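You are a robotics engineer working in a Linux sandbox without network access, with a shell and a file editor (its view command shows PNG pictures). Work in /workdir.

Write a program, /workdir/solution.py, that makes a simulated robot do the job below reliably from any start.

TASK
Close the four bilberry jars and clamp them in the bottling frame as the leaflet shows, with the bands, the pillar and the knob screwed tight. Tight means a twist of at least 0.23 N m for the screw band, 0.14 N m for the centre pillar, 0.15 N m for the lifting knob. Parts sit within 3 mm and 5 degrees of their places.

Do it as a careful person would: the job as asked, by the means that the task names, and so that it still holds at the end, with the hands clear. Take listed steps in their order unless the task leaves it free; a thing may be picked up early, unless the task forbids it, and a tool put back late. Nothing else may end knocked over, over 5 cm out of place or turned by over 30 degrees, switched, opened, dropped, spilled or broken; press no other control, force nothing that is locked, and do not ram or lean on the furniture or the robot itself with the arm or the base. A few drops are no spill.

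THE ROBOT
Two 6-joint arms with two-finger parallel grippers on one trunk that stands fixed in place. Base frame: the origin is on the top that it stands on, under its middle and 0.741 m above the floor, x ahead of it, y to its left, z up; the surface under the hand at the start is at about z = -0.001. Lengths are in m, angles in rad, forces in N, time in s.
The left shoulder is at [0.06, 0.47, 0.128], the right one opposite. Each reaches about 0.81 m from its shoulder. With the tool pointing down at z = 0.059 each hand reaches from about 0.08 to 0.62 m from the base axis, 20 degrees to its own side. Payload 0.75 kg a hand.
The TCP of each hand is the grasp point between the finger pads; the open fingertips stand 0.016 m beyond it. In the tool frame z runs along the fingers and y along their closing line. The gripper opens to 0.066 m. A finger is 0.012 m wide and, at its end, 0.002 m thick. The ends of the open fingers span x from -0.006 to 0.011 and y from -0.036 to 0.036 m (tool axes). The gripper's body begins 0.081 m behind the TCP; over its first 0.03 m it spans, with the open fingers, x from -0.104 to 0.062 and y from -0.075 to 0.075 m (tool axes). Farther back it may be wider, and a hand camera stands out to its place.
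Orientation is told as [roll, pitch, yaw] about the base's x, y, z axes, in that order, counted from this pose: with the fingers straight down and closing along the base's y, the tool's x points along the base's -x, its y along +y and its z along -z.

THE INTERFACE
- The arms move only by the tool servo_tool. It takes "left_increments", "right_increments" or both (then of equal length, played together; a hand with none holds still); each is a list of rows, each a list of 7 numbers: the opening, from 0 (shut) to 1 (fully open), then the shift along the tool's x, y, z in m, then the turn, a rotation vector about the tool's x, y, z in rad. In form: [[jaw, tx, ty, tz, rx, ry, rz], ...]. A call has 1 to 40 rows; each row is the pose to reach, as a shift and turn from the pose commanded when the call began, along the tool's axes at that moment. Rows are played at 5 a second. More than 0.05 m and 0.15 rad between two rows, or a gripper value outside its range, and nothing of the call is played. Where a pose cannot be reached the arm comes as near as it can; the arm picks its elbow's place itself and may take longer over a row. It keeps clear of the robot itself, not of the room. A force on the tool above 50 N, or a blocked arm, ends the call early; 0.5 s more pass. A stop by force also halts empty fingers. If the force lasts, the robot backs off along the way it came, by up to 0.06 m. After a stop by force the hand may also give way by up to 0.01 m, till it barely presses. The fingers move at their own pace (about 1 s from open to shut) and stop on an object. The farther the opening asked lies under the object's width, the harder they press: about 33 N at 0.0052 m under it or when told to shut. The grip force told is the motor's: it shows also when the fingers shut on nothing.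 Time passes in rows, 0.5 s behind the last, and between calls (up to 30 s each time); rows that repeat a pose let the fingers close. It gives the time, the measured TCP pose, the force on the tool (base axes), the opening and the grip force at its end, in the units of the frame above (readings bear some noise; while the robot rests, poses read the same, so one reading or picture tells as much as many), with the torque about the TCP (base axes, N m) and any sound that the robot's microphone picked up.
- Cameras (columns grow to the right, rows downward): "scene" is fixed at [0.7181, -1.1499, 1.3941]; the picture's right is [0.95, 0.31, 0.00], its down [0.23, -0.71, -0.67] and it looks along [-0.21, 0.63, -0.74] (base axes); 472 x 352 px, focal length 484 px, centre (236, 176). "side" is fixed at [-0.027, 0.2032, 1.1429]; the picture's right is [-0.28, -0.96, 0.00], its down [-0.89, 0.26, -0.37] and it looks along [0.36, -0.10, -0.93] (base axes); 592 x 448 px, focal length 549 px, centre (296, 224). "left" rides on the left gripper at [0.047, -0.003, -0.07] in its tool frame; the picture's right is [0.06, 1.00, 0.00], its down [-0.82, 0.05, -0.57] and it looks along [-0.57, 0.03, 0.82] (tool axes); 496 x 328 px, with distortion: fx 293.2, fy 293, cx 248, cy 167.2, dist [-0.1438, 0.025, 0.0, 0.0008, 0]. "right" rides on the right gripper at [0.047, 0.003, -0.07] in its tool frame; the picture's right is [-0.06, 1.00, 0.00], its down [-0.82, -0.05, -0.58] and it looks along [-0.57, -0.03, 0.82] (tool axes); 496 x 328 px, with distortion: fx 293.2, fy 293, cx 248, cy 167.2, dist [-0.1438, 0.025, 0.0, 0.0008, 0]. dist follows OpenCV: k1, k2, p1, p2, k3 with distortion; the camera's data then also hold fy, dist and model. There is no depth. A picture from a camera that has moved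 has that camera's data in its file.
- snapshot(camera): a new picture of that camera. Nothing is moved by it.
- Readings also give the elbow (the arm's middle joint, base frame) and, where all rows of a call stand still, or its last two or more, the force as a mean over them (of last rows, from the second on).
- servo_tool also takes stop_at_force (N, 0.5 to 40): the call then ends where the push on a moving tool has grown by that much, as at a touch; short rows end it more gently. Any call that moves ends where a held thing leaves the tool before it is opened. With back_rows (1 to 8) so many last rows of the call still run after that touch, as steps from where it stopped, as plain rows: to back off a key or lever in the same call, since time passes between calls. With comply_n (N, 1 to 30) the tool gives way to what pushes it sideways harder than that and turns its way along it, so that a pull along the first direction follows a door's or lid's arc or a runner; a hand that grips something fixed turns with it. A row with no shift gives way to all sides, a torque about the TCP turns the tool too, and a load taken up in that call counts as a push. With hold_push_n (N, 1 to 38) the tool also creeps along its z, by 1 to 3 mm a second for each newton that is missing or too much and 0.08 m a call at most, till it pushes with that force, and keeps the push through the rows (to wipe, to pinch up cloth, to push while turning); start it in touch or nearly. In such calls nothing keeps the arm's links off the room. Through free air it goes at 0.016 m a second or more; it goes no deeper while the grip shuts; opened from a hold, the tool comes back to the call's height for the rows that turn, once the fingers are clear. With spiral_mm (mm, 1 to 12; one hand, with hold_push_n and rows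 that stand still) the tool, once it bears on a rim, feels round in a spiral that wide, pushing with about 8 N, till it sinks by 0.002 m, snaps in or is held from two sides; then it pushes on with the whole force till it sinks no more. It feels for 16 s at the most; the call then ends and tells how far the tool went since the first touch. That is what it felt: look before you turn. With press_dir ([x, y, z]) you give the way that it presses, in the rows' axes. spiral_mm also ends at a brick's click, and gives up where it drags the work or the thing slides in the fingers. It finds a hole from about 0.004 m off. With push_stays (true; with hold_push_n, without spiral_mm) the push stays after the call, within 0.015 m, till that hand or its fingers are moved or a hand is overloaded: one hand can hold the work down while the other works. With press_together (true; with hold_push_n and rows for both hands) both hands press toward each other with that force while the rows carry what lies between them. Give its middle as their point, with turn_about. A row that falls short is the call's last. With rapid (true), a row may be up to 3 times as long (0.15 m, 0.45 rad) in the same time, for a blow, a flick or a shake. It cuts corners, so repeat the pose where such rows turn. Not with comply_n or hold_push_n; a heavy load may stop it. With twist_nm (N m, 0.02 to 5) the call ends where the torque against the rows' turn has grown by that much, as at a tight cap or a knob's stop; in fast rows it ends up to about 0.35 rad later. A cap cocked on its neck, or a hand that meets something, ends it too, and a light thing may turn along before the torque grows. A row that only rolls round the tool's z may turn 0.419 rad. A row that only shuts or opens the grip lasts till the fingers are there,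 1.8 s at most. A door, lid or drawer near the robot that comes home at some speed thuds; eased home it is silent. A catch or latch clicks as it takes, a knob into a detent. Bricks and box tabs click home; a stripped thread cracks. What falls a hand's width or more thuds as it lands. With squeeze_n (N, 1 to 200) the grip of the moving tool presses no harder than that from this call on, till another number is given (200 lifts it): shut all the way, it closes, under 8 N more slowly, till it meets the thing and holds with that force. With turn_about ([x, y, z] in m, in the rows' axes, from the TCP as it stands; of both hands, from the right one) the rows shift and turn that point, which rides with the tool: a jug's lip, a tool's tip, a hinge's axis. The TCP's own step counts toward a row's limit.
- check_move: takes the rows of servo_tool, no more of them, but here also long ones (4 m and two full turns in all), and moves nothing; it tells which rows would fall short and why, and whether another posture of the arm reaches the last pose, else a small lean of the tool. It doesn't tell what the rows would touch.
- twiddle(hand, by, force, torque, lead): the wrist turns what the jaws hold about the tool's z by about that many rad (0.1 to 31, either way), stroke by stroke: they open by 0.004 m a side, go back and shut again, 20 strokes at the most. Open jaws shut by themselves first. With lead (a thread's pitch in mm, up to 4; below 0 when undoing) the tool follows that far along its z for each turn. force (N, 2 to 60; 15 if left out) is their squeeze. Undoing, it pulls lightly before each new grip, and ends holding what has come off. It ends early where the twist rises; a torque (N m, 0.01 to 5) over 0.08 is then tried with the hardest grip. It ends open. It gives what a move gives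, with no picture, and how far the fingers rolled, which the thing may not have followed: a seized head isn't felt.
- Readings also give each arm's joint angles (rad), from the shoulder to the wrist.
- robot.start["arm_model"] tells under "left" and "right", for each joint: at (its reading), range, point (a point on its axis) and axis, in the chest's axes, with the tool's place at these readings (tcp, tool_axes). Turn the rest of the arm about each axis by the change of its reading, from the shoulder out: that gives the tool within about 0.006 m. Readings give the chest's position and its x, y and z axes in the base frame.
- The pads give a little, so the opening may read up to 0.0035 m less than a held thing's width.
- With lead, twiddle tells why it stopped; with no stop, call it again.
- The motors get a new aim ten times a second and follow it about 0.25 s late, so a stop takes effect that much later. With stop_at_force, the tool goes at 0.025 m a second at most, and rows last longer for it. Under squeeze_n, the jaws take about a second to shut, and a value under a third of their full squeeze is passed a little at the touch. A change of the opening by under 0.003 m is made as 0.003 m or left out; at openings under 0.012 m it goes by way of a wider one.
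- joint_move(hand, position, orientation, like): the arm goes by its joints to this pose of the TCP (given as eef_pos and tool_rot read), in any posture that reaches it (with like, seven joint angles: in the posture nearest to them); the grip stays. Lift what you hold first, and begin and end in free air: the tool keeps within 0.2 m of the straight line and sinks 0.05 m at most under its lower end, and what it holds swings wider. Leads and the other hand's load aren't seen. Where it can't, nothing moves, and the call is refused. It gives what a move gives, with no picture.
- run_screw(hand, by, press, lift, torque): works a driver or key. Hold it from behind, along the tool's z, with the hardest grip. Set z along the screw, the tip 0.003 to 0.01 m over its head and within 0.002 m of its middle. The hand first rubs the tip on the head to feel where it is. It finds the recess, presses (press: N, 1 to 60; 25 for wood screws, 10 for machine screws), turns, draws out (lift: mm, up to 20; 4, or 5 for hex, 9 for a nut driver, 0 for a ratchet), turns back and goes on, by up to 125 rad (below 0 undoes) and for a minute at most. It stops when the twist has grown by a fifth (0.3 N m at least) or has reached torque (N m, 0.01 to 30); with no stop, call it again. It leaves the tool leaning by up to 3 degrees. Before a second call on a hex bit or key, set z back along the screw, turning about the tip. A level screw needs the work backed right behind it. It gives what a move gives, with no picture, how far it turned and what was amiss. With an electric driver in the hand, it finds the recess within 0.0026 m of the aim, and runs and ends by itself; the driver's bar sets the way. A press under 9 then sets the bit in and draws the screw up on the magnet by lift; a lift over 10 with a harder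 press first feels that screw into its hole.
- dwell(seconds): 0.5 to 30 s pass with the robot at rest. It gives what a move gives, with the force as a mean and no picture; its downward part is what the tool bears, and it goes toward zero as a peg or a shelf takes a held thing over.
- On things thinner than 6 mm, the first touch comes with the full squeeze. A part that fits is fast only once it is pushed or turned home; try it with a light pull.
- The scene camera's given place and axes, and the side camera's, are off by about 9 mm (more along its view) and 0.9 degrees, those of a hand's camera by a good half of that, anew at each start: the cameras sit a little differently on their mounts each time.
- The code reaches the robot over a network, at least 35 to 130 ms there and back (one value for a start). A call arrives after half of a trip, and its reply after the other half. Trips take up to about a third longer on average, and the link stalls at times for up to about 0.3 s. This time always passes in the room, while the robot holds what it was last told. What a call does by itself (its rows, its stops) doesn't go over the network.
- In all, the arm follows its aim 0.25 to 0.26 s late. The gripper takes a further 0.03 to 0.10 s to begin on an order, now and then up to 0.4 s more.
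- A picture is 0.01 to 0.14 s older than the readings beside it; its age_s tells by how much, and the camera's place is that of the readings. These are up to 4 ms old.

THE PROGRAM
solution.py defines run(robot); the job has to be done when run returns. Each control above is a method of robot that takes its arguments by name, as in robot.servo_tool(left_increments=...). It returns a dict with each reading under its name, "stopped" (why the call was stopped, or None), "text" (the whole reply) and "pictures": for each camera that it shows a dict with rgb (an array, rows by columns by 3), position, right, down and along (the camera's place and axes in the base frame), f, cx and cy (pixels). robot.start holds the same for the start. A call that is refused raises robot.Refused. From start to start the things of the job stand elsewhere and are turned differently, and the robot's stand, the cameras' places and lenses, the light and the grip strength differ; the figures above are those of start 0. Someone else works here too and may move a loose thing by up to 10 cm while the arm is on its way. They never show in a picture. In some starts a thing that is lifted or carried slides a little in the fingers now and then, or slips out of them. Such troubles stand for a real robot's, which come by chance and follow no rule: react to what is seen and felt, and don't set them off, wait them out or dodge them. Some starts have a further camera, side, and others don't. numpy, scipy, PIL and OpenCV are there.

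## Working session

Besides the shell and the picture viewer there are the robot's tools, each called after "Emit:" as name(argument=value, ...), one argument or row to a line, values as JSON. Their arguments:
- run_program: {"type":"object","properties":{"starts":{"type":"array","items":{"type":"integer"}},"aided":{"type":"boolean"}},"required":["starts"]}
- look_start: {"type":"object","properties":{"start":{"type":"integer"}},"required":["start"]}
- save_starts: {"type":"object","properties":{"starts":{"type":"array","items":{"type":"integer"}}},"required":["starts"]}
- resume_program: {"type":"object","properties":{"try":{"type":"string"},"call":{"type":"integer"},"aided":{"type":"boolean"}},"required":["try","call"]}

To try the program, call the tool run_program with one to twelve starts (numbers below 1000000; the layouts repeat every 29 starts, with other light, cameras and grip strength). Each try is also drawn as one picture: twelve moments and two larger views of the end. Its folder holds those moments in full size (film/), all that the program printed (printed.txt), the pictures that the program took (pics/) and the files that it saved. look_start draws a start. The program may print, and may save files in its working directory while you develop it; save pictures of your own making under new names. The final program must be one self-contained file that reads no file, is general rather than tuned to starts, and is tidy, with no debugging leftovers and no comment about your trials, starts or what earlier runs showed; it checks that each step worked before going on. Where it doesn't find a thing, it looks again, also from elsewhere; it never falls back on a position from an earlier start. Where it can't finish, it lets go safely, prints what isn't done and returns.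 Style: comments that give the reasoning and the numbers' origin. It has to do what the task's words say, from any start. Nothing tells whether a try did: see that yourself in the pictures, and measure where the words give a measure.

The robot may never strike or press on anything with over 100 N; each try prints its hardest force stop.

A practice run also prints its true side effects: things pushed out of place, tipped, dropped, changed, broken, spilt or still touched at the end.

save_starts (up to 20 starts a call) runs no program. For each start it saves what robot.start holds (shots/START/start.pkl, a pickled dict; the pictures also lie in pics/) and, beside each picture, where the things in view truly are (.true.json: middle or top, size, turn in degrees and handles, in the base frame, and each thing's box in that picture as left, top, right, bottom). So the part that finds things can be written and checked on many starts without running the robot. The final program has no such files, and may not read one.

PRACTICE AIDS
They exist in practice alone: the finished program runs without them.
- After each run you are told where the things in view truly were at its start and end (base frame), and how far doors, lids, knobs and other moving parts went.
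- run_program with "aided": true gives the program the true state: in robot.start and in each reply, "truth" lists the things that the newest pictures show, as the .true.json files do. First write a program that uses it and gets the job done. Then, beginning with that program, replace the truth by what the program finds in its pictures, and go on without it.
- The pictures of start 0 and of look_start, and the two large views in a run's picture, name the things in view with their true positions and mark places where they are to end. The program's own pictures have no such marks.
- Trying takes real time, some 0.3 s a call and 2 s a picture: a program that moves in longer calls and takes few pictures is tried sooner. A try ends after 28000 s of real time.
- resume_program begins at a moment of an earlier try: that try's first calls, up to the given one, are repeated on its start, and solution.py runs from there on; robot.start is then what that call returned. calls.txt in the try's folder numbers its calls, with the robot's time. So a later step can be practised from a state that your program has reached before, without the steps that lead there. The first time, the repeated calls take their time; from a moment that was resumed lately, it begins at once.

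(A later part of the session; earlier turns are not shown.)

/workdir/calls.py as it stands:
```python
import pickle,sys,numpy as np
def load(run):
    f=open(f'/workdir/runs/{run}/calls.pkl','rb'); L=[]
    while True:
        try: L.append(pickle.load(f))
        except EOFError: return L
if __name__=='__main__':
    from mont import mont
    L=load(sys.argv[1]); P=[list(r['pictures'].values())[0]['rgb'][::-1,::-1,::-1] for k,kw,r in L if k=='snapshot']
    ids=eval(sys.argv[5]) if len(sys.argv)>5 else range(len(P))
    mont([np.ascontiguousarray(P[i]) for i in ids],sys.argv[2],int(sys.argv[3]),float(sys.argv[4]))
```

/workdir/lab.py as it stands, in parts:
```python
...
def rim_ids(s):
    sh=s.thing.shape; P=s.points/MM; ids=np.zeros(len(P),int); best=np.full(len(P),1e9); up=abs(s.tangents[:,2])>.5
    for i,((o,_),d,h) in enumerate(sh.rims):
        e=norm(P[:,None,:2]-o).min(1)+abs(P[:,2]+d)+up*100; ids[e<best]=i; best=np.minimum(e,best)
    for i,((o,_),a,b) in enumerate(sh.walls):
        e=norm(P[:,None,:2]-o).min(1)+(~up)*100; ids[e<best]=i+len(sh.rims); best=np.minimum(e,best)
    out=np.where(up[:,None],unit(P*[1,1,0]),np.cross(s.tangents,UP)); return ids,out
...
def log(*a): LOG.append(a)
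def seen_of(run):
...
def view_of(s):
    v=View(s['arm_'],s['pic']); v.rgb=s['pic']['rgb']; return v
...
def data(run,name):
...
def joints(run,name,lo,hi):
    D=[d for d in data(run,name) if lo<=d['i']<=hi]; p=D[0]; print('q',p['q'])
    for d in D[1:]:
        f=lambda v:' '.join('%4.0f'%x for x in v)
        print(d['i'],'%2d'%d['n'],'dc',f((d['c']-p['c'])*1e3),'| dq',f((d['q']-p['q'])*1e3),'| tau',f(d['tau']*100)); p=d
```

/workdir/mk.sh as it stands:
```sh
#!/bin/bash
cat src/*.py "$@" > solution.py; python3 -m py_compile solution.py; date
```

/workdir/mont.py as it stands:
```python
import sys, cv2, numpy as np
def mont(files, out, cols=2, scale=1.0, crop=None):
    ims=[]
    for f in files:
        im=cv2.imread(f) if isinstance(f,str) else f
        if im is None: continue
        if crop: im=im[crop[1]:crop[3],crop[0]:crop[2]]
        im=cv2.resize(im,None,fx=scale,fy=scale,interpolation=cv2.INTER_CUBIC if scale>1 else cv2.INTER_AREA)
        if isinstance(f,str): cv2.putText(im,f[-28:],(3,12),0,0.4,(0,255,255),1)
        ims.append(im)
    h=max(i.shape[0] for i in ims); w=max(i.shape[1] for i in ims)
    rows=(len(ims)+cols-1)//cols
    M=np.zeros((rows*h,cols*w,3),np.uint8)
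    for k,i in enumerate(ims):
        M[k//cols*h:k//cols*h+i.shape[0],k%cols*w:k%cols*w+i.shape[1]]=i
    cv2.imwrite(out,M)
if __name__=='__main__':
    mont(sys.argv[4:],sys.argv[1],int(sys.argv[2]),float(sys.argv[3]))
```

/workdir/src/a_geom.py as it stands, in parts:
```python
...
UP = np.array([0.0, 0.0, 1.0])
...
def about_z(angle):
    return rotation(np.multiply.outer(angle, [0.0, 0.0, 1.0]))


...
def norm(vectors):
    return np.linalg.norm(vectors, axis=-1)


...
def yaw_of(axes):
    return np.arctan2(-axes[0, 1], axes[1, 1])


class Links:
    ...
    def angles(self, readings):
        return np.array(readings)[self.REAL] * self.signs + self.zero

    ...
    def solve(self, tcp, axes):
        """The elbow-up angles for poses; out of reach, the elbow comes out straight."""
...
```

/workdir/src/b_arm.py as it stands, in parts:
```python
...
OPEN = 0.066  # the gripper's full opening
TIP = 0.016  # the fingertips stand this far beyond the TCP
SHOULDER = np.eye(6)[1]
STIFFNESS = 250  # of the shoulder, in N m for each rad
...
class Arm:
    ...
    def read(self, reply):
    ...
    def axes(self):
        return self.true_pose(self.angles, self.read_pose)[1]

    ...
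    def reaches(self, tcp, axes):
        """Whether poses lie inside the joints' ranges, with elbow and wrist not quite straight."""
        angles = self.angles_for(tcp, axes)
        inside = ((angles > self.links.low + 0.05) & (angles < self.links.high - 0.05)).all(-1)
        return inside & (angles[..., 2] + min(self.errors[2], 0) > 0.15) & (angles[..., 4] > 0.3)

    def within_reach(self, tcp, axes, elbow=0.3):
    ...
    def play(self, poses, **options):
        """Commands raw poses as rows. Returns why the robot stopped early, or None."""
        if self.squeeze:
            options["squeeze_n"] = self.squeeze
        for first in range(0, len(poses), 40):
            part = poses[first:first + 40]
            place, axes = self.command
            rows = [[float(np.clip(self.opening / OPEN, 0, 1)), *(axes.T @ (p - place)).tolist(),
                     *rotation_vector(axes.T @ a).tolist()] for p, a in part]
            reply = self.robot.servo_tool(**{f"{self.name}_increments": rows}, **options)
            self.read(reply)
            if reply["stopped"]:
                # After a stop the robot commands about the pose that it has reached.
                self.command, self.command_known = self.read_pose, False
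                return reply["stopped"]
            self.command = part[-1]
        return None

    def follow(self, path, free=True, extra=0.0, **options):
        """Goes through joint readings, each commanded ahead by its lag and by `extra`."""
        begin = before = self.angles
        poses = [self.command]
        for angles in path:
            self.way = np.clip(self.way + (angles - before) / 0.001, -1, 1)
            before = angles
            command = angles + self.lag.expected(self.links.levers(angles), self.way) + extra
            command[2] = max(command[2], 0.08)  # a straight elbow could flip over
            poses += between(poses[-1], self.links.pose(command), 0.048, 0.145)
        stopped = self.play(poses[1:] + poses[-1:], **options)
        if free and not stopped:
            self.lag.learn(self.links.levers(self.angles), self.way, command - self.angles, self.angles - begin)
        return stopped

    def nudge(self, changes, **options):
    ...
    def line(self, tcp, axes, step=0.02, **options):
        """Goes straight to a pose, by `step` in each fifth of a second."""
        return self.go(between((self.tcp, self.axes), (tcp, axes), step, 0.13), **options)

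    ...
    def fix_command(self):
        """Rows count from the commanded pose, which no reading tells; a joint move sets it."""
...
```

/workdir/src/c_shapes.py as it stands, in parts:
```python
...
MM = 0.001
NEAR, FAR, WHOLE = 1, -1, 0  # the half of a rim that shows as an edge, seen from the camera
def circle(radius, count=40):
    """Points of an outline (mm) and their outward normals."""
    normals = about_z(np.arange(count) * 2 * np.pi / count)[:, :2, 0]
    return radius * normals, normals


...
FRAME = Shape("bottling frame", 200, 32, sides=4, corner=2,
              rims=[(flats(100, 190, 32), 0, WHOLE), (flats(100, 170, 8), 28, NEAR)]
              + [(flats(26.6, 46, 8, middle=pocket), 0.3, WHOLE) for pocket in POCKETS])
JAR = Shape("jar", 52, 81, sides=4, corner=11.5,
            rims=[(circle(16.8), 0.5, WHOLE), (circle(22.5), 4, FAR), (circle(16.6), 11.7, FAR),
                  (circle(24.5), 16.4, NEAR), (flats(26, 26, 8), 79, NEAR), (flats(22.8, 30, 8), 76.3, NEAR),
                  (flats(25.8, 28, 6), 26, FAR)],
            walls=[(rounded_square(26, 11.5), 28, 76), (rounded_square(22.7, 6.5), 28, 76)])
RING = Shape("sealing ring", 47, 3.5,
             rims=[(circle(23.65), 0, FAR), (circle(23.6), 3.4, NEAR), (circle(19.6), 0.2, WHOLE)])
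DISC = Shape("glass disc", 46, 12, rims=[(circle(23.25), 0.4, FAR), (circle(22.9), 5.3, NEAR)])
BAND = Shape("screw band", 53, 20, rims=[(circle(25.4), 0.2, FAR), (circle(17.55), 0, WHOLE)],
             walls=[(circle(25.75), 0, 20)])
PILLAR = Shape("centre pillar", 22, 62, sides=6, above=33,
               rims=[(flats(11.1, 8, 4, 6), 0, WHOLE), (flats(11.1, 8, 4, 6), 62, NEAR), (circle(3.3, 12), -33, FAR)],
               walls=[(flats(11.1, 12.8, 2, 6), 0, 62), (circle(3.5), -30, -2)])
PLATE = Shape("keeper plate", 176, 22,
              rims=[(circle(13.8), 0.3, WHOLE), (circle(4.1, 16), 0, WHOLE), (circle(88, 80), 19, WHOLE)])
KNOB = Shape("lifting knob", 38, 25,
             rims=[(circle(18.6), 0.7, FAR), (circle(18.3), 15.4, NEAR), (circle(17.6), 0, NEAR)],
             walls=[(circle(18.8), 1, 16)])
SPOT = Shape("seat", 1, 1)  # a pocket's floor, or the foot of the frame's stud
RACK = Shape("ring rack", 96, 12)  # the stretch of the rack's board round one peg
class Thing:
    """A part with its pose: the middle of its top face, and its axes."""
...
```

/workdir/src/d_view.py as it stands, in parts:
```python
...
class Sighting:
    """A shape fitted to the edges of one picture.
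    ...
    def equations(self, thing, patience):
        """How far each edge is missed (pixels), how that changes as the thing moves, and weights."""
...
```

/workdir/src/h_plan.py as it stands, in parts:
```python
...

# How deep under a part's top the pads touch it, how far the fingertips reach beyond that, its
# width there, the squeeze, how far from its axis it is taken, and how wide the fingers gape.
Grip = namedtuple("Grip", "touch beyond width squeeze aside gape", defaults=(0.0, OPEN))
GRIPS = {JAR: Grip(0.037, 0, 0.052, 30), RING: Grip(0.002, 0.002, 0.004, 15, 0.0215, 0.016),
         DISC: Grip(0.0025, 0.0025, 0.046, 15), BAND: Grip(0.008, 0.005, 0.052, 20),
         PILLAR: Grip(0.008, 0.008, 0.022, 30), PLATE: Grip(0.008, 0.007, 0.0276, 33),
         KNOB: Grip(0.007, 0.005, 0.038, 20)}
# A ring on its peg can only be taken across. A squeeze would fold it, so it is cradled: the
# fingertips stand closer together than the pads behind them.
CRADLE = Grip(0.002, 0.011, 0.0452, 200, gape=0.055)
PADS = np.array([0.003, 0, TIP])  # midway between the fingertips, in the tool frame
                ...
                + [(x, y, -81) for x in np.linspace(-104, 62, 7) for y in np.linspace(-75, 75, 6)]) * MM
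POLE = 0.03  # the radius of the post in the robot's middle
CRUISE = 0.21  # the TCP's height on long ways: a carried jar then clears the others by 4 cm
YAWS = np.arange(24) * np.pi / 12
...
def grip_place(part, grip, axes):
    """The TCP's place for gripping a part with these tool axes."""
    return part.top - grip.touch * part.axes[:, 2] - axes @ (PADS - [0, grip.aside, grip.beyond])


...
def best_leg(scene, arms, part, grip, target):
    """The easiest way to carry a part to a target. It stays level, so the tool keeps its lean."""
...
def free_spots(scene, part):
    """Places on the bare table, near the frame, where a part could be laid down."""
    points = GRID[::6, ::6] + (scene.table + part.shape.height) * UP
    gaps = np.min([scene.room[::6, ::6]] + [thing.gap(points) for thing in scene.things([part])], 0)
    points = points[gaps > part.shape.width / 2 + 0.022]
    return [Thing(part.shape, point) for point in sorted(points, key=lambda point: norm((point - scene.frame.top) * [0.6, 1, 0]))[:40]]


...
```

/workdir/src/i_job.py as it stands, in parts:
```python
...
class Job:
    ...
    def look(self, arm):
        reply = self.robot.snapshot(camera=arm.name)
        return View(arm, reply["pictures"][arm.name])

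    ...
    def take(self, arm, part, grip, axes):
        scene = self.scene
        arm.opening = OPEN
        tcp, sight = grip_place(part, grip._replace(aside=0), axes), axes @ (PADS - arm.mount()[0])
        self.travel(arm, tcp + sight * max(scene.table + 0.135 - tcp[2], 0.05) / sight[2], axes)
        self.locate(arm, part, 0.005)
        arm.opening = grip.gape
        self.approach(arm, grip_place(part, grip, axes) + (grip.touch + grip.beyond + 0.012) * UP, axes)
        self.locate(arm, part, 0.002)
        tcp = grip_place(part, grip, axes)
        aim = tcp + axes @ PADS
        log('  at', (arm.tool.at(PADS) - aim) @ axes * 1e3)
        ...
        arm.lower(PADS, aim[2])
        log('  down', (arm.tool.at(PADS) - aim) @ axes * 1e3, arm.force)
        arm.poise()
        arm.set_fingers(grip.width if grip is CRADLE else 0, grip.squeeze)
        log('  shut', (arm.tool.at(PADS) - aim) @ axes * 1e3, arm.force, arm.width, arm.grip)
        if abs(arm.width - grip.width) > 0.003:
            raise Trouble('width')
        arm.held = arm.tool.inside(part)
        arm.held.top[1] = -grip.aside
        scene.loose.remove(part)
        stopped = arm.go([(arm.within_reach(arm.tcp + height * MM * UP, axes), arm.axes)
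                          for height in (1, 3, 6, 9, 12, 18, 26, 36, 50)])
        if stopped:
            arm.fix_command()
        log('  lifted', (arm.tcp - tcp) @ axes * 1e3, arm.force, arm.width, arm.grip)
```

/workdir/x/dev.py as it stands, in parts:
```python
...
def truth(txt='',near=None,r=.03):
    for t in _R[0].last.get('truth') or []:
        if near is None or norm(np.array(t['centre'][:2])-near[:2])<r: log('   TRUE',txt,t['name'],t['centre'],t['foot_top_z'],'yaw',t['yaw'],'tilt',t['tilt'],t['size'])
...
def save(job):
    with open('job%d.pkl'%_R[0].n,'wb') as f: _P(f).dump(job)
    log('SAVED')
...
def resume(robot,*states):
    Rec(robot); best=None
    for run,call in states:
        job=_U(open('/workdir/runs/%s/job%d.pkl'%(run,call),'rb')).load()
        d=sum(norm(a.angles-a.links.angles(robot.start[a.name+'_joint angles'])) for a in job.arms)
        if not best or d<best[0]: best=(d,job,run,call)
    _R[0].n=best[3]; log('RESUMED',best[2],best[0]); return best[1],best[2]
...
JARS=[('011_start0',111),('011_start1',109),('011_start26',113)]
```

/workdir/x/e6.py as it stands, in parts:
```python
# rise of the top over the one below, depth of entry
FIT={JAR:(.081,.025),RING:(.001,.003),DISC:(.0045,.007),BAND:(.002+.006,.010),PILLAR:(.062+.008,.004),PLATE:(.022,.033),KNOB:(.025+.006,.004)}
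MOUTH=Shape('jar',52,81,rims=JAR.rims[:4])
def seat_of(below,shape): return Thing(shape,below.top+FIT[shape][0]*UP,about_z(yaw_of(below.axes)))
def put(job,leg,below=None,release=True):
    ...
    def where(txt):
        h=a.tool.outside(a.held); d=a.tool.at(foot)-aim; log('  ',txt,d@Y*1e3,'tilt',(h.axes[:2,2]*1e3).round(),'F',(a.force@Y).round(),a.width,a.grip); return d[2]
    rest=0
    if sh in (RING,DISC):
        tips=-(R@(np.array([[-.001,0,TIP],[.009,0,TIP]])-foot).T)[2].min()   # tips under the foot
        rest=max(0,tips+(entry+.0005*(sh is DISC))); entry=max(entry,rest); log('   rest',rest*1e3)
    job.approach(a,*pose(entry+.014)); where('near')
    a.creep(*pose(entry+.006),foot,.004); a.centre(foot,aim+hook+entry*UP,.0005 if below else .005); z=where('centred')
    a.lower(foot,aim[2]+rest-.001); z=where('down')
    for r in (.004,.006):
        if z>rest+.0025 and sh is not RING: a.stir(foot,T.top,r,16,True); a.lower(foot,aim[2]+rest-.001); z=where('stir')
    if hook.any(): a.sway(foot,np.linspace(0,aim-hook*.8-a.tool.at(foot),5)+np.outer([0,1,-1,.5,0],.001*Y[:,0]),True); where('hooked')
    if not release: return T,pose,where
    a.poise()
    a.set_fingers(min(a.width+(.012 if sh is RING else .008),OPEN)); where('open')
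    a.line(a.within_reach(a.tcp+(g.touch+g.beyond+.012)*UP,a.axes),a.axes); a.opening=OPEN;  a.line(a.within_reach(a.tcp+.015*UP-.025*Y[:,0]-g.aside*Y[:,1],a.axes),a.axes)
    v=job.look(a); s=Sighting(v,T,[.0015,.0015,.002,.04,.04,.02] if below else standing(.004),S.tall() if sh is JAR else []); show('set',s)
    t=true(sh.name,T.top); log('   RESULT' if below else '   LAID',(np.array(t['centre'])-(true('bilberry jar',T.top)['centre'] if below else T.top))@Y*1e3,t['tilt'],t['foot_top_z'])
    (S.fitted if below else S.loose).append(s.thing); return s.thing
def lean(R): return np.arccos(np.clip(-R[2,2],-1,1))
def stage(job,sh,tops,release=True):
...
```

```bash
cd /workdir && ./lg 029 . | tail -12; python3 -c "
from lab import *
joints('029_start1','right',165,175); print(data('029_start1','right')[-1]['q'],data('029_start1','right')[-1]['c'])"
```

```text
165 shut [0.59 0.42 0.06] [-1.4 -0.3 1.5] 0.0457 1.8
166 lifted [-9.57 1.54 -42.94] [-0.5 -1. -4.4] 0.0448 0
167 [servo_tool] right hand out of reach, approached as far as the arm can: row 28 (row 28: the arm would meet the robot's body; short by 0.019 m and 
168 HAND carried [1.87 -8.17 5.06] tilt 5 lean 18 w 0.0448 0
168 SEE 13 held ring sup 0.75 seen 0.90 d [-1. 0.06 0.64] [32.58 -75.77 0.]
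168 rest 10.73
169 [servo_tool] right hand out of reach, approached as far as the arm can: row 7 (row 7: the arm would meet the robot's body; short by 0.005 m and 0.
169 near [1.7 -0.67 72.33] tilt [-26. -72.] F [19. 2. 1.] 0.0448 0
170 [servo_tool] right hand out of reach, approached as far as the arm can: row 1 (row 1: the arm would meet the robot's body; short by 0.004 m and 0.
170 centre [1.36 -4.]
170 centred [1.6 -0.68 71.83] tilt [-28. -72.] F [19. 2. 0.] 0.0448 0.1
171 REFUSED servo_tool row 1 steps farther than a row can; nothing moved
q [ 0.8   0.76  1.28 -0.19  0.81  0.69]
166 10 dc    2  -87  -65   19  134  -35 | dq    3  -61  -57   23  127  -38 | tau   -9  178  117   -5  -19   -5
167 30 dc  882  430 -639  142  175 -487 | dq  882  413 -797  143  323 -499 | tau   11  209  -20    5   18    1
169  8 dc   -2    4   48   -1  -49    2 | dq   -3  -16   63    2  -45   -1 | tau    8  225  -20    7   19    1
170 15 dc    1    2  182    5 -177    7 | dq    1   -0    2   -3   -1    4 | tau    4  260   -3    6   19    2
[ 1.68  1.1   0.49 -0.03  1.22  0.15] [ 1.68  1.1   0.79 -0.01  0.89  0.16]
```

```bash
cd /workdir && python3 - <<'E'
s=open('src/b_arm.py').read()
s=s.replace('''        """Whether poses lie inside the joints' ranges, with elbow and wrist not quite straight."""
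''','''        """Whether poses lie inside the joints' ranges, with elbow and wrist not quite straight and
        the forearm's axis 7 cm from the post."""
''')
s=s.replace('''        return inside & (angles[..., 2] + min(self.errors[2], 0) > 0.15) & (angles[..., 4] > 0.3)
''','''        foot, span = self.links.shoulder[:2], (tcp - self.links.lengths[2] * axes[..., 2] - self.links.shoulder)[..., :2]
        clear = norm(foot + np.clip(-span @ foot / norm(span) ** 2, 0, 1)[..., None] * span) > POST + 0.07
        return inside & clear & (angles[..., 2] + min(self.errors[2], 0) > 0.15) & (angles[..., 4] > 0.3)
''')
s=s.replace("SHOULDER = np","POST = 0.03  # the radius of the post that stands on the origin\nSHOULDER = np")
s=s.replace('''            if reply["stopped"]:
                # After''','''            stopped = reply["stopped"] or ("out of reach" if "out of reach" in reply["text"] else None)
            if stopped:
                # After''').replace('''                return reply["stopped"]
            self.command = part''','''                return stopped
            self.command = part''')
open('src/b_arm.py','w').write(s)
s=open('src/h_plan.py').read().replace("POLE = 0.03  # the radius of the post in the robot's middle\n","").replace('POLE','POST')
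open('src/h_plan.py','w').write(s)
E
cat > x/r.py <<'E'
def run(robot):
    job,name=resume(robot,*JARS); S=job.scene
    stage(job,RING,job.tops);stage(job,DISC,job.tops)
E
./mk.sh x/dev.py x/e6.py x/r.py
```

```text
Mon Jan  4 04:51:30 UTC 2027
```

Emit:
resume_program(
  try="011_start1",
  call=109,
  aided=true,
)

```text
start 1: the program ran to its end; ended at 684 s after 262 calls; force stops 0; side effects: none; picture: runs/030_start1/film.png
truly, at the start (base frame, m): bottling frame middle [0.236, 0.095, 0.018], turned -171.0 degrees; bilberry jar middle [0.396, 0.354, 0.036], turned -115.0 degrees; sealing ring middle [0.233, -0.083, 0.021], turned -97.0 degrees; glass disc middle [0.119, -0.07, 0.001], turned 112.0 degrees; bilberry jar middle [0.195, 0.328, 0.036], turned 53.0 degrees; sealing ring middle [0.306, -0.092, 0.021], turned -97.0 degrees; glass disc middle [0.213, -0.21, 0.001], turned -129.0 degrees; bilberry jar middle [0.509, 0.389, 0.036], turned 122.0 degrees; sealing ring middle [0.38, -0.1, 0.021], turned -97.0 degrees; glass disc middle [0.482, -0.021, 0.001], turned -20.0 degrees; bilberry jar middle [0.429, 0.221, 0.036], turned 69.0 degrees; sealing ring middle [0.453, -0.109, 0.021], turned -97.0 degrees; glass disc middle [0.399, -0.357, 0.001], turned -169.0 degrees; keeper plate middle [0.522, 0.566, 0.006], turned -168.0 degrees; screw band middle [0.321, -0.183, 0.005], turned -98.0 degrees; screw band middle [0.249, -0.342, 0.005], turned -133.0 degrees
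truly, at the end (base frame, m): bottling frame middle [0.236, 0.098, 0.018], turned -170.0 degrees; bilberry jar middle [0.172, 0.143, 0.043], turned -170.0 degrees; sealing ring middle [0.172, 0.144, 0.082], turned -170.0 degrees; glass disc middle [0.119, -0.07, 0.001], turned 112.0 degrees; bilberry jar middle [0.19, 0.034, 0.043], turned 10.0 degrees; sealing ring middle [0.282, 0.162, 0.082], turned -136.0 degrees; glass disc middle [0.19, 0.034, 0.083], turned -116.0 degrees; bilberry jar middle [0.282, 0.162, 0.043], turned 10.0 degrees; sealing ring middle [0.3, 0.053, 0.082], turned -4.0 degrees; glass disc middle [0.171, 0.143, 0.083], turned 40.0 degrees; bilberry jar middle [0.3, 0.053, 0.043], turned 10.0 degrees; sealing ring middle [0.19, 0.033, 0.082], turned -53.0 degrees; glass disc middle [0.301, 0.052, 0.083], turned -126.0 degrees; keeper plate middle [0.522, 0.566, 0.006], turned -168.0 degrees; screw band middle [0.321, -0.183, 0.005], turned -98.0 degrees; screw band middle [0.249, -0.342, 0.005], turned -133.0 degrees
```

```bash
cd /workdir && cat > lo <<'E'
#!/bin/bash
./lg $1 "=====|down|shut|hooked|RESULT|TROUB|lower|STOP|REFUS|$2" | awk '/lower/{printf "(%.0f>%.1f %.0fN) ",$3,$4,$5; next}{print}'
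E
chmod +x lo; ./lo 030 "stir"; ./lg 030 SAVED | tail -1
```

```text
109 ===== lay left lean 0.1 cost 2.183 [0.01 0.18 -0.]
(8>-2.6 0N) 116 down [1.11 0.47 2.5] [-3.3 10.5 0.]
118 shut [0.82 0.64 2.43] [2.2 -8.6 1.6] 0.0455 0
(7>0.2 0N) 124 down [-2.87 -0.7 9.29] tilt [22. 69.] F [-2. -0. 3.] 0.0455 0
129 ===== ring left lean 0 cost 0.04266
(7>1.4 2N) (1>1.4 9N) 137 down [-0.39 -0.2 -1.43] [1.5 7.1 10.7]
139 shut [-0.29 0.13 -1.43] [0.1 0.9 1.2] 0.0041 13.9
(8>-0.3 0N) 146 down [0.18 -1.54 0.42] tilt [-43. -22.] F [-5. -1. -0.] 0.0041 13.9
147 hooked [0.21 -1.4 0.28] tilt [-45. -26.] F [-6. -1. 5.] 0.0041 14.6
152 RESULT [0. 0. 39.] 0 [0.08, 0.084]
152 ===== lay right lean 0.3 cost 4.767 [0.4 0.01 -0.]
(8>0.6 0N) 162 down [0.21 0.41 -0.66] [-1.4 -1.5 1.9]
164 shut [-0.03 -0.02 -0.61] [1.8 0.2 0.3] 0.045 0
169 down [-0.14 0.3 12.68] tilt [17. -3.] F [-4. 12. 2.] 0.045 0
174 ===== ring left lean 0 cost 1.15
(9>2.8 2N) (3>1.2 3N) 185 down [-0.6 -0.22 -1.21] [-8.4 10.8 2.9]
187 shut [-0.68 -1.49 -1.16] [8.9 -10.3 3.1] 0.0041 13.5
(8>0.7 0N) 195 down [0.28 -1.48 0.82] tilt [-46. -26.] F [-8. -0. -0.] 0.0041 14.2
196 hooked [0.62 -0.77 0.76] tilt [-49. -29.] F [-11. -1. -1.] 0.0041 14.1
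201 RESULT [-0.97 0.26 39.] 0 [0.08, 0.084]
201 ===== lay right lean 0.2 cost 4.839 [0.4 0.01 -0.]
(7>1.2 0N) (1>0.6 0N) 210 down [-0.47 0.75 -0.56] [-0.3 0.8 2.4]
212 shut [0.02 1.18 -0.33] [0.7 0. 0.1] 0.045 0.2
(5>3.8 4N) 218 down [-1.59 1.41 11.73] tilt [19. 5.] F [-3. 8. 5.] 0.0454 0.7
223 ===== ring left lean 0 cost 1.201
(4>1.2 1N) (1>1.2 2N) (1>1.2 1N) (1>1.1 2N) 234 down [-0.71 -0.23 -1.14] [-6.9 9.9 2.4]
236 shut [0.08 -0.8 -1.47] [2.8 -3.1 -0.4] 0.0038 14
(8>0.2 3N) 245 down [-0.48 -1.53 0.35] tilt [-23. -39.] F [-7. 2. 3.] 0.0038 13.9
246 hooked [0.31 -1.37 0.53] tilt [-28. -40.] F [1. -2. 5.] 0.0038 13.4
251 RESULT [0. 0. 39.] 0 [0.08, 0.084]
251 ===== lay left lean 0.3 cost 6.034 [0.01 0.18 -0.]
(8>-2.2 1N) 258 down [1.99 0.33 1.72] [0.9 -4.4 4.2]
260 shut [2.12 1.69 2.33] [-0.3 -1.3 -1.2] 0.0455 0.1
(7>-1.0 0N) 266 down [-3.44 -0.09 9.33] tilt [61. 12.] F [-7. -2. 2.] 0.0455 0
271 ===== ring left lean 0 cost 0.05085
(6>1.1 7N) 278 down [-0.51 0.17 -1.13] [-0.3 6.5 9.9]
280 shut [-0.52 0.86 -1.21] [2.4 1.4 -0.4] 0.0043 13.6
(9>-0.1 3N) 288 down [0.87 -1.22 0.27] tilt [-27. -43.] F [-6. 2. 3.] 0.0043 14.5
289 hooked [0.97 -1.18 0.23] tilt [-28. -45.] F [-5. -1. 3.] 0.0043 14.1
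294 RESULT [0. 0. 39.] 0 [0.08, 0.084]
294 ===== glass disc right lean 0 cost 0.4041
(7>-0.1 0N) 302 down [0.14 -0.35 0.11] [-0.2 -0.2 2.7]
304 shut [0.45 -0.67 0.3] [1.9 3.6 0.] 0.0445 13.3
(9>6.5 2N) 311 down [-0.25 -0.12 6.46] tilt [-2. 5.] F [-9. -1. 2.] 0.0445 13.3
312 stir [0.94 0.26 6.03] tilt [0. 3.] F [2. 0. 8.] 0.0445 13.6
313 stir [0.14 0.89 6.18] tilt [2. 7.] F [1. 1. 6.] 0.0445 13.5
318 RESULT [0. 0. 40.] 0 [0.077, 0.089]
318 ===== glass disc left lean 0 cost 0.732
321 TROUBLE lost
321 ===== glass disc right lean 0.2 cost 1.475
(6>0.0 2N) 329 down [-0.31 -0.25 0.03] [-1.5 -0.9 6.3]
331 shut [0.21 0.25 -0.09] [-2.3 -0.4 0.4] 0.0446 13.3
(4>4.2 8N) 340 down [0.24 0.06 6.16] tilt [-5. -21.] F [-8. -1. 9.] 0.0446 13.8
341 stir [1.63 -0.15 6.26] tilt [-5. -21.] F [-10. -2. 8.] 0.0446 13.2
342 stir [0.31 0.57 5.89] tilt [-0. -18.] F [-4. -1. 14.] 0.0446 13.3
347 RESULT [-0.37 -1.37 40.] 0 [0.077, 0.089]
347 ===== glass disc right lean 0.5 cost 8.574
(6>-1.6 0N) 355 down [1.95 -1.02 0.77] [-7.2 -9.9 0.6]
357 shut [1.16 -0.93 0.29] [-3. -2.7 0.] 0.0443 13.7
(6>5.0 0N) (5>3.6 2N) 365 down [-0.06 0.54 6.8] tilt [6. 2.] F [-7. -0. 3.] 0.0443 13.6
366 stir [2.51 0.31 6.6] tilt [-3. -3.] F [-8. -1. 5.] 0.0443 13.5
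371 RESULT [-0.26 0.97 40.] 0 [0.077, 0.089]
371 SAVED
```

```bash
cd /workdir && ./lg 030 . "lower|centre \[|  at " | awk '$1>=294 && $1<=347' | grep -E "SEE|HAND|rest|open"; python3 mont.py /tmp/m.jpg 2 .55 runs/030_start1/seen/04{3,6,7,0}.jpg
```

```text
294 SEE 40 set ring sup 0.96 seen 1.00 d [-0.56 -0.54 1.79] [2.35 6.71 0.55]
297 SEE 41 take glass disc sup 0.79 seen 1.00 d [-1.33 0.22 1.37] [0. 0. 0.]
299 SEE 42 take glass disc sup 0.95 seen 1.00 d [-0.31 0.07 0.1] [0. 0. 0.]
307 HAND carried [1.82 -7.76 13.75] tilt 1 lean 0 w 0.0445 13.8
307 SEE 43 held glass disc sup 0.76 seen 0.78 d [-0.09 -0.46 -0.] [-28.81 -37.12 -0.]
307 SEE 44 frame frame sup 0.82 seen 0.14 d [-0.18 0.59 -0.04] [0.45 0.31 -0.14]
307 SEE 45 target ring sup 0.89 seen 0.69 d [-0.18 0.82 0.31] [0. 0. 0.]
307 rest 0.975
315 open [-0.05 -0.12 6.2] tilt [1. 10.] F [3. 0. -0.] 0.0524 0.1
318 SEE 46 set glass disc sup 0.92 seen 1.00 d [-0.43 0.74 1.1] [4.1 14.91 -0.21]
321 SEE 47 take glass disc sup 0.45 seen 1.00 d [1.89 1.07 0.4] [0. 0. 0.]
324 SEE 48 take glass disc sup 0.87 seen 1.00 d [-1.9 1.42 0.92] [0. 0. 0.]
326 SEE 49 take glass disc sup 0.84 seen 1.00 d [-0.73 -0.06 0.75] [0. 0. 0.]
334 HAND carried [2.73 -6.87 13.26] tilt 1 lean 12 w 0.0446 13.5
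334 SEE 50 held glass disc sup 0.87 seen 0.79 d [1.48 -0.14 -1.86] [-0.49 -37.12 0.]
334 SEE 51 frame frame sup 0.89 seen 0.07 d [-0.11 0.01 -0.97] [0.01 -0.55 0.19]
334 SEE 52 target ring sup 0.73 seen 0.66 d [-0.42 0.91 0.18] [0. 0. 0.]
334 rest 2.941
344 open [-0.65 -0.01 6.64] tilt [-1. -13.] F [11. 0. 1.] 0.0527 0
347 SEE 53 set glass disc sup 0.97 seen 1.00 d [-0.63 -0.03 1.65] [15.4 -14.21 -2.62]
```

View /tmp/m.jpg

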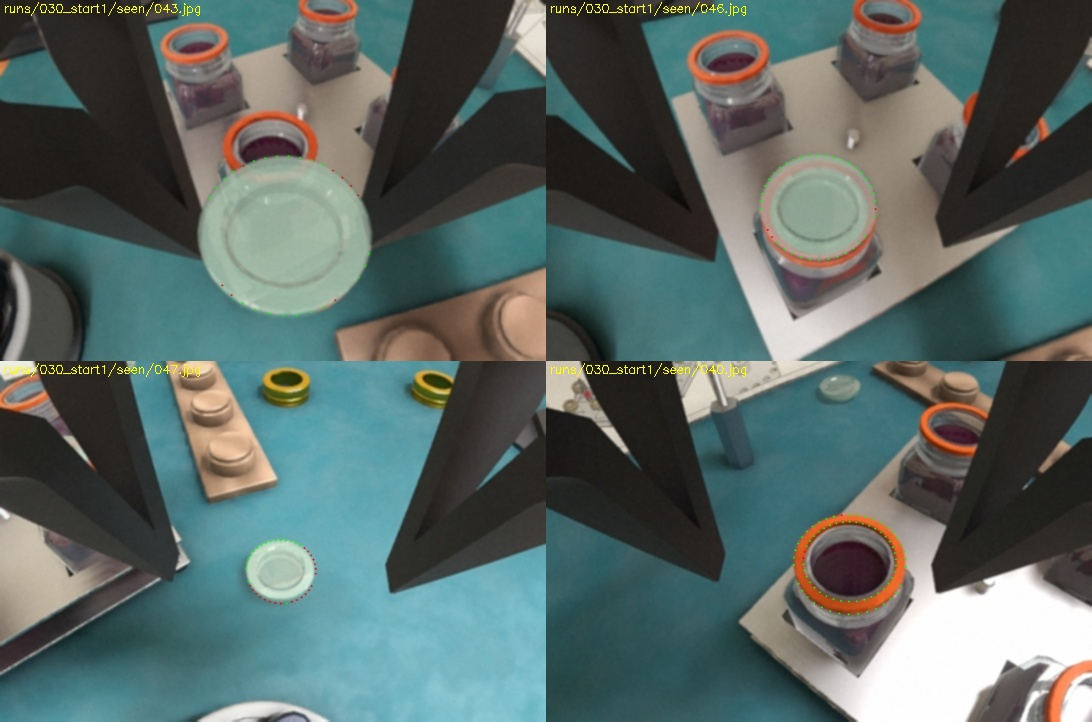

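```bash
cd /workdir
cat >> lab.py <<'E'
BYNAME={s.name:s for s in (FRAME,JAR,RING,DISC,BAND,PILLAR,PLATE,KNOB,RACK,SPOT)}
def radii(v,t,others=(),sp=None):
    s=Sighting(v,t,sp if sp is not None else [.002,.002,.003,0,0,.02],others)
    if s.support<.6: return None
    ids,out=rim_ids(s); n=len(t.shape.rims)+len(t.shape.walls); ray=s.thing.top-v.eye; t2=Thing(t.shape,v.eye+ray*(t.top-v.eye)[2]/ray[2],s.thing.axes)
    w=s.equations(s.thing,.7)[2]; m,J,_=s.equations(t2,1); A=np.c_[J[:,:2],np.eye(n)[ids]*(J[:,:3]*(out@t2.axes.T)).sum(1)[:,None]]*MM
    x=-np.linalg.solve((A.T*w)@A+np.diag([.01,.01]+[.3]*n),(A.T*w)@m); return np.r_[norm(ray)*1e3,(s.thing.top-t.top)[2]*1e3,x[2:]]
E
cat > /tmp/a.py <<'E'
from lab import *
import collections
for run,tb in(('027_start0',None),('030_start1',None)):
    S=seen_of(run); tb=np.median([s['gtop'][2] for s in S if s['txt']=='frame'])-.032; R=collections.defaultdict(list); print(run,tb)
    for s in S:
        if s['txt']=='held' or s['support']<.7: continue
        sh=BYNAME[s['shape']]; z=s['top'][2]-tb; H={RING:[.004,.028,.089],DISC:[.012,.094],JAR:[.088],FRAME:[.032]}[sh]; h=min(H,key=lambda h:abs(h-z))
        oth=[Thing(BYNAME[n],t,a) for n,t,a in s['others']]
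        r=radii(view_of(s),Thing(sh,[*s['top'][:2],tb+h],about_z(yaw_of(s['axes']))),oth)
        if r is not None: R[(sh.name,s['arm'],h,int(r[0]/50)*50)].append(r)
    for k in sorted(R): print('  ',k,len(R[k]),np.mean(R[k],0))
E
python3 - < /tmp/a.py
```

```text
027_start0 -0.0020335639962662418
   ('bottling frame', 'left', 0.032, 150) 1 [198.04   1.03   0.54   0.     0.     0.48   0.    -0.03]
   ('bottling frame', 'left', 0.032, 200) 1 [221.97   1.02   0.55   0.61   0.     0.07   0.     0.29]
   ('bottling frame', 'left', 0.032, 250) 1 [253.52   1.48   0.83   0.97   0.     0.    -0.48   0.62]
   ('sealing ring', 'left', 0.004, 100) 3 [113.79  -1.85  -0.47  -0.67  -0.29]
   ('sealing ring', 'left', 0.004, 200) 3 [237.64  -2.83  -0.49  -0.49  -0.21]
   ('sealing ring', 'left', 0.089, 100) 2 [142.47  -1.98  -0.5   -0.27  -0.29]
   ('sealing ring', 'right', 0.004, 100) 3 [140.36  -1.67  -0.32  -0.43  -0.23]
   ('sealing ring', 'right', 0.028, 100) 4 [105.92  -0.48  -0.16  -0.22  -0.05]
   ('sealing ring', 'right', 0.028, 150) 1 [198.26  -1.    -0.28  -0.63   0.05]
   ('sealing ring', 'right', 0.028, 200) 3 [208.33  -1.26  -0.34  -0.48   0.01]
030_start1 -0.004953964774656733
   ('bottling frame', 'left', 0.032, 150) 2 [184.6   -0.01  -0.     0.     0.05   0.     0.14   0.12]
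   ('bottling frame', 'left', 0.032, 200) 2 [243.56   0.07  -0.1    0.12  -0.05   0.08   0.     0.05]
   ('bottling frame', 'right', 0.032, 200) 2 [227.59   1.5    0.81   0.49   0.01   0.56  -0.18   0.54]
   ('bottling frame', 'right', 0.032, 250) 1 [256.95  -1.12  -0.27   0.     0.    -1.01   0.07   0.25]
   ('glass disc', 'right', 0.012, 100) 3 [101.89  -0.49  -0.24   0.04]
   ('glass disc', 'right', 0.012, 200) 2 [224.12  -2.46  -0.47  -0.26]
   ('glass disc', 'right', 0.012, 250) 1 [282.2   -0.89  -0.39  -0.16]
   ('glass disc', 'right', 0.094, 100) 3 [133.66  -3.43  -0.82  -0.68]
   ('jar', 'left', 0.088, 150) 2 [168.83  -1.57  -0.07  -0.35   0.04  -0.36  -0.66  -0.65   0.06   0.     0.  ]
   ('sealing ring', 'left', 0.004, 100) 6 [122.93  -3.17  -0.71  -0.84  -0.59]
   ('sealing ring', 'left', 0.004, 200) 4 [236.45  -4.48  -0.49  -0.94  -0.45]
   ('sealing ring', 'left', 0.028, 100) 2 [111.38  -1.69  -0.54  -0.42  -0.28]
   ('sealing ring', 'left', 0.028, 200) 2 [227.74  -1.19  -0.38  -0.41  -0.04]
   ('sealing ring', 'left', 0.089, 100) 4 [137.1   -2.87  -0.71  -0.47  -0.44]
   ('sealing ring', 'right', 0.004, 100) 2 [139.48  -2.26  -0.35  -0.62  -0.46]
   ('sealing ring', 'right', 0.028, 100) 2 [103.48  -0.87  -0.31  -0.28  -0.14]
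   ('sealing ring', 'right', 0.028, 200) 2 [217.24  -0.37  -0.25  -0.59   0.1 ]
   ('sealing ring', 'right', 0.089, 150) 3 [179.48  -2.    -0.57  -0.38  -0.51]
```

```bash
cd /workdir && python3 - <<'E'
s=open('src/c_shapes.py').read()
s=s.replace("[(circle(23.65), 0, FAR), (circle(23.6), 3.4, NEAR), (circle(19.6), 0.2, WHOLE)]","[(circle(23.25), 0, FAR), (circle(23.15), 3.4, NEAR), (circle(19.35), 0.2, WHOLE)]").replace('47, 3.5,','47, 4,')
s=s.replace("[(circle(23.25), 0.4, FAR), (circle(22.9), 5.3, NEAR)]","[(circle(22.8), 0.4, FAR), (circle(22.65), 5.3, NEAR)]").replace("(circle(22.5), 4, FAR)","(circle(22.3), 4, FAR)").replace("(circle(24.5), 16.4","(circle(24.3), 16.4")
open('src/c_shapes.py','w').write(s)
s=open('src/h_plan.py').read()
a=s.index('# How deep under'); b=s.index('# A ring on its peg')
s=s[:a]+'''# How deep under a part's top the pads touch it, how far the fingertips reach beyond that, its
# width there, the squeeze, where its axis lies in the tool's x and y, how wide the fingers gape.
Grip = namedtuple("Grip", "touch beyond width squeeze x y gape", defaults=(0.0, 0.0, OPEN))
GRIPS = {JAR: Grip(0.037, 0, 0.052, 30, 0.002), RING: Grip(0.002, 0.002, 0.004, 15, 0.003, -0.0213, 0.016),
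         DISC: Grip(0.0025, 0.002, 0.045, 15, 0.003), BAND: Grip(0.008, 0.005, 0.052, 20),
         PILLAR: Grip(0.008, 0.008, 0.022, 30), PLATE: Grip(0.008, 0.007, 0.0276, 33, 0.002),
         KNOB: Grip(0.007, 0.005, 0.038, 20)}
'''+s[b:]
s=s.replace("200, gape=0.055","200, 0.003, 0, 0.055")
s=s.replace("axes @ (PADS - [0, grip.aside, grip.beyond])","axes @ [grip.x, grip.y, TIP - grip.beyond]")
open('src/h_plan.py','w').write(s)
s=open('src/i_job.py').read().replace("_replace(aside=0)","_replace(y=0)").replace("= -grip.aside","= grip.y")
open('src/i_job.py','w').write(s)
s=open('x/e6.py').read().replace("-g.aside*","+g.y*").replace("DISC:(.0045,.007),BAND:(.002+.006,.010)","DISC:(.005,.007),BAND:(.002,.018)").replace("if z>rest+.0025 and sh is not RING","if z>max(entry-.0025,rest+.002)")
open('x/e6.py','w').write(s)
E
cat > x/r.py <<'E'
def run(robot):
    job,name=resume(robot,('030_start1',371)); S=job.scene
    for below in [t for t in job.tops if t.shape is DISC][:2]:
        leg,part=min(((best_leg(S,job.arms,p,GRIPS[BAND],seat_of(below,BAND)),p) for p in S.loose if p.shape is BAND),key=lambda e:e[0].cost); a=leg.arm
        log('=====',a.name,lean(leg.take),leg.cost)
        if lean(leg.take)>.05:
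            l1,leg=min(((best_leg(S,job.arms,part,GRIPS[BAND],sp),best_leg(S,job.arms,sp,GRIPS[BAND],leg.target)) for sp in free_spots(S,part)),key=lambda ls:ls[0].cost+2*ls[1].cost)
            job.take(l1.arm,part,l1.grip,l1.take); part=put(job,l1); a=leg.arm;  log('=====',a.name,lean(leg.take),leg.cost)
        job.take(a,part,leg.grip,leg.take); T,pose,where=put(job,leg,below,False); truth('on',T.top,.02); save(job)
        for k in range(3):
            a.read(job.robot.twiddle(hand=a.name,by=12,force=15,torque=.35,lead=3)); where('twiddle'); log(a.angles,a.moment); job.look(a); truth('tw',T.top,.02)
        a.opening=OPEN; a.command=a.read_pose; a.line(a.tcp+.04*UP,a.axes); a.fix_command()
E
./mk.sh x/dev.py x/e6.py x/r.py
```

```text
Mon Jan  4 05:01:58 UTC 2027
```

Emit:
resume_program(
  try="030_start1",
  call=371,
  aided=true,
)

```text
start 1: the program ran to its end; ended at 1114 s after 75 calls; force stops 0; side effects: none; picture: runs/031_start1/film.png
truly, at the start (base frame, m): bottling frame middle [0.236, 0.095, 0.018], turned -171.0 degrees; bilberry jar middle [0.396, 0.354, 0.036], turned -115.0 degrees; sealing ring middle [0.233, -0.083, 0.021], turned -97.0 degrees; glass disc middle [0.119, -0.07, 0.001], turned 112.0 degrees; bilberry jar middle [0.195, 0.328, 0.036], turned 53.0 degrees; sealing ring middle [0.306, -0.092, 0.021], turned -97.0 degrees; glass disc middle [0.213, -0.21, 0.001], turned -129.0 degrees; bilberry jar middle [0.509, 0.389, 0.036], turned 122.0 degrees; sealing ring middle [0.38, -0.1, 0.021], turned -97.0 degrees; glass disc middle [0.482, -0.021, 0.001], turned -20.0 degrees; bilberry jar middle [0.429, 0.221, 0.036], turned 69.0 degrees; sealing ring middle [0.453, -0.109, 0.021], turned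 -97.0 degrees; glass disc middle [0.399, -0.357, 0.001], turned -169.0 degrees; keeper plate middle [0.522, 0.566, 0.006], turned -168.0 degrees; screw band middle [0.321, -0.183, 0.005], turned -98.0 degrees; screw band middle [0.249, -0.342, 0.005], turned -133.0 degrees
truly, at the end (base frame, m): bottling frame middle [0.236, 0.1, 0.018], turned -172.0 degrees; bilberry jar middle [0.173, 0.148, 0.043], turned -172.0 degrees; sealing ring middle [0.173, 0.148, 0.082], turned -172.0 degrees; glass disc middle [0.119, -0.07, 0.001], turned 112.0 degrees; bilberry jar middle [0.19, 0.036, 0.043], turned 8.0 degrees; sealing ring middle [0.284, 0.163, 0.082], turned -141.0 degrees; glass disc middle [0.19, 0.035, 0.083], turned -110.0 degrees; bilberry jar middle [0.283, 0.163, 0.043], turned 8.0 degrees; sealing ring middle [0.301, 0.053, 0.082], turned -9.0 degrees; glass disc middle [0.172, 0.147, 0.083], turned 31.0 degrees; bilberry jar middle [0.301, 0.053, 0.043], turned 9.0 degrees; sealing ring middle [0.19, 0.036, 0.082], turned -48.0 degrees; glass disc middle [0.301, 0.053, 0.083], turned -127.0 degrees; keeper plate middle [0.522, 0.566, 0.006], turned -168.0 degrees; screw band middle [0.321, -0.183, 0.005], turned -98.0 degrees; screw band middle [0.19, 0.036, 0.085], turned -19.0 degrees
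```

```bash
cd /workdir && W=330 ./lg 031 . "centre \[|  at |TRUE.*(ring|disc)|SEE.*take"
```

```text
371 RESUMED 030_start1 0.007587
371 ===== right 0 0.3564
378 lower 7.407 -1.096 0
378 down [0.7 -0.14 1.1] [-2.2 -0.7 1.]
380 shut [0.59 -0.53 1.] [2.2 0.1 0.1] 0.0517 17.9
381 lifted [1.74 -0.41 -45.99] [-0.6 -0.4 -4.6] 0.0517 17.8
383 HAND carried [-2.32 -7.9 12.55] tilt 2 lean 1 w 0.0517 17.9
383 SEE 3 held screw band sup 0.74 seen 0.94 d [0.49 0.39 -0.86] [0.12 -8.05 0.04]
383 SEE 4 frame frame sup 0.76 seen 0.14 d [0.22 -0.78 -0.09] [0.27 0.43 0.9]
383 SEE 5 target glass disc sup 0.00 seen 0.21 d [0. 0. 0.] [0. 0. 0.]
384 near [4.4 -0.21 35.57] tilt [-4. -11.] F [3. -0. 3.] 0.0517 18.1
386 centred [-0.26 -0.38 14.61] tilt [-1. 5.] F [8. -1. 1.] 0.0515 18.2
387 lower 9 14.39 1.708
388 lower 9 10.36 5.452
388 down [-0.47 -0.24 9.36] tilt [3. 12.] F [-8. -0. 5.] 0.0513 16.9
388 TRUE on bilberry jar [0.191, 0.035, 0.044] [0.002, 0.087] yaw 10 tilt 3 [0.052, 0.052, 0.081]
388 TRUE on screw band [0.192, 0.038, 0.088] [0.076, 0.1] yaw -92 tilt 4 [0.053, 0.053, 0.02]
388 SAVED
389 [twiddle] fingers rolled: 2.67 strokes: 5 stopped: the arm has no room for the strokes | STOP
389 twiddle [1.05 -0.34 17.95] tilt [15. 76.] F [-9. 0. -1.] 0.0515 13.5
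389 [1.32 0.86 0.78 0.01 1.51 3.06] [0.22 -0.15 -0.05]
390 TRUE tw bilberry jar [0.19, 0.033, 0.043] [0.002, 0.083] yaw 10 tilt 0 [0.052, 0.052, 0.081]
390 TRUE tw screw band [0.191, 0.033, 0.086] [0.076, 0.096] yaw 119 tilt 0 [0.053, 0.053, 0.02]
391 [twiddle] fingers rolled: 0.663 strokes: 3 
391 twiddle [0.01 -0.02 19.5] tilt [23. 82.] F [8. 0. 2.] 0.0659 0
391 [1.32 0.87 0.78 0.02 1.52 3.06] [-0.19 0.05 -0.01]
392 TRUE tw bilberry jar [0.19, 0.033, 0.043] [0.002, 0.083] yaw 10 tilt 0 [0.052, 0.052, 0.081]
392 TRUE tw screw band [0.19, 0.033, 0.085] [0.075, 0.095] yaw 81 tilt 0 [0.053, 0.053, 0.02]
393 [twiddle] fingers rolled: 1.78 strokes: 5 
393 twiddle [2.74 -0.8 14.68] tilt [31. 70.] F [-3. 0. 0.] 0.0661 0.1
393 [1.32 0.87 0.78 0.03 1.5 3.06] [0.12 -0.08 -0.03]
394 TRUE tw bilberry jar [0.191, 0.033, 0.043] [0.002, 0.083] yaw 10 tilt 0 [0.052, 0.052, 0.081]
394 TRUE tw screw band [0.191, 0.033, 0.085] [0.075, 0.095] yaw -17 tilt 0 [0.053, 0.053, 0.02]
396 ===== right 0.4 4.251
403 lower 8.096 -0.9216 0
403 down [0.16 0.05 0.91] [0.7 0.3 2.3]
405 shut [1.16 -0.04 0.68] [-1.6 -0.2 -0.6] 0.0517 17.6
406 lifted [-6.58 -0.5 -45.05] [-0.7 0.4 -5.6] 0.0517 17.7
408 HAND carried [224.66 -10.69 4.46] tilt 0 lean 11 w 0.0517 17
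408 SEE 8 held screw band sup 0.89 seen 0.96 d [0.2 0.22 -0.59] [1.52 2.47 -0.33]
409 near [2.39 -0.39 19.93] tilt [-8. -9.] F [3. 0. 4.] 0.0517 17.5
410 centred [0.04 -0.01 7.55] tilt [-2. -4.] F [4. 0. 3.] 0.0517 17
411 lower 8.545 1.794 2.365
411 down [-1.34 0.2 0.79] tilt [6. 7.] F [-14. 2. 2.] 0.0517 17.8
413 open [-0.77 -0.11 0.89] tilt [4. 5.] F [-1. 0. -1.] 0.0596 0
416 SEE 9 set screw band sup 0.97 seen 1.00 d [-0.35 -0.26 -0.42] [0. 0. 0.]
416 LAID [-221.11 -11.03 -10.05] 0 [-0.005, 0.015]
416 ===== left 0.1 1.308
425 lower 9 7.013 0
426 lower 7.013 -0.5937 0
426 down [1.3 -0.43 0.47] [-11. 12.1 -1.]
428 shut [1.04 -0.05 0.3] [-3.8 5.7 1.] 0.0522 18
429 lifted [-11.37 4.5 -51.84] [-1.3 1.3 -5.4] 0.0522 17.7
431 HAND carried [-184.72 -7.08 80.2] tilt 0 lean 7 w 0.0522 17.8
431 SEE 12 held screw band sup 0.71 seen 0.97 d [0.2 0.43 -0.38] [1.28 -0.11 -0.16]
431 SEE 13 frame frame sup 0.98 seen 0.24 d [-0.22 0.46 -0.11] [-0.05 -0.8 2.1]
431 SEE 14 target glass disc sup 0.00 seen 0.00 d [0. 0. 0.] [0. 0. 0.]
432 near [1.01 3.59 35.76] tilt [-3. 22.] F [0. 0. 3.] 0.0522 17.8
436 centred [1.09 -0.36 23.98] tilt [42. 18.] F [0. -1. 1.] 0.0522 18.2
437 lower 9 15.79 0
438 lower 9 10.63 7.989
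438 down [-0.25 0.26 9.63] tilt [54. -19.] F [-6. 0. 9.] 0.0522 17.8
438 TRUE on bilberry jar [0.172, 0.145, 0.043] [0.002, 0.083] yaw -170 tilt 0 [0.052, 0.052, 0.081]
438 SAVED
439 [twiddle] fingers rolled: 5.603 strokes: 5 
439 twiddle [7.26 0.67 -10.94] tilt [27. 86.] F [2. 1. 4.] 0.0655 0
439 [-1.22 0.27 1.78 -0.07 1.04 2.8] [0.23 0.05 -0.03]
440 TRUE tw bilberry jar [0.172, 0.144, 0.043] [0.002, 0.083] yaw -171 tilt 0 [0.052, 0.052, 0.081]
441 [twiddle] stopped: the force on the tool changed by as much as was asked fingers rolled: 0.0 strokes: 0 | STOP
441 twiddle [8.18 4.88 17.6] tilt [-15. -24.] F [0. -2. -1.] 0.0643 0.1
441 [-1.22 0.25 1.71 -0.06 1.17 1.44] [-0.18 -0.11 -0.01]
442 TRUE tw bilberry jar [0.172, 0.144, 0.043] [0.002, 0.083] yaw -170 tilt 0 [0.052, 0.052, 0.081]
443 [twiddle] fingers rolled: 1.047 strokes: 1 stopped: the grip shut on nothing | STOP
443 twiddle [4.78 0.1 18.72] tilt [12. 30.] F [0. 1. 2.] 0 4.1
443 [-1.22 0.25 1.71 -0.07 1.18 2.29] [0. -0.08 0.02]
444 TRUE tw bilberry jar [0.173, 0.148, 0.043] [0.002, 0.083] yaw -172 tilt 0 [0.052, 0.052, 0.081]
```

```bash
cd /workdir
python3 -c "
from lab import *
joints('031_start1','right',382,388)"; python3 mont.py /tmp/m.jpg 2 .55 runs/031_start1/seen/0{03,04,12,13}.jpg
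```

```text
q [1.33 0.53 1.21 0.01 1.35 0.05]
384  6 dc  -11  295 -426    0  154   -6 | dq   -4  306 -436   -1  157   -2 | tau   -9  -58  -65    9   20    4
385  5 dc    0   -0   39    4  -21   -2 | dq   -0    2   68    2  -36   -1 | tau   39   19  -81   -5   18   -2
386  9 dc    2  -18   -4   -2  -21    5 | dq    1    0   -1   -3  -16    1 | tau  -44  117  -26   -9   23    2
387  5 dc   -0   35    1    0   -0   -0 | dq   -0    2    1    2   -3    1 | tau    6 -219  -47   -7   19    0
388  5 dc   -0   17    0    0   -0   -0 | dq   -0    8    0    0    0   -1 | tau    0 -414 -121    3    7    1
```

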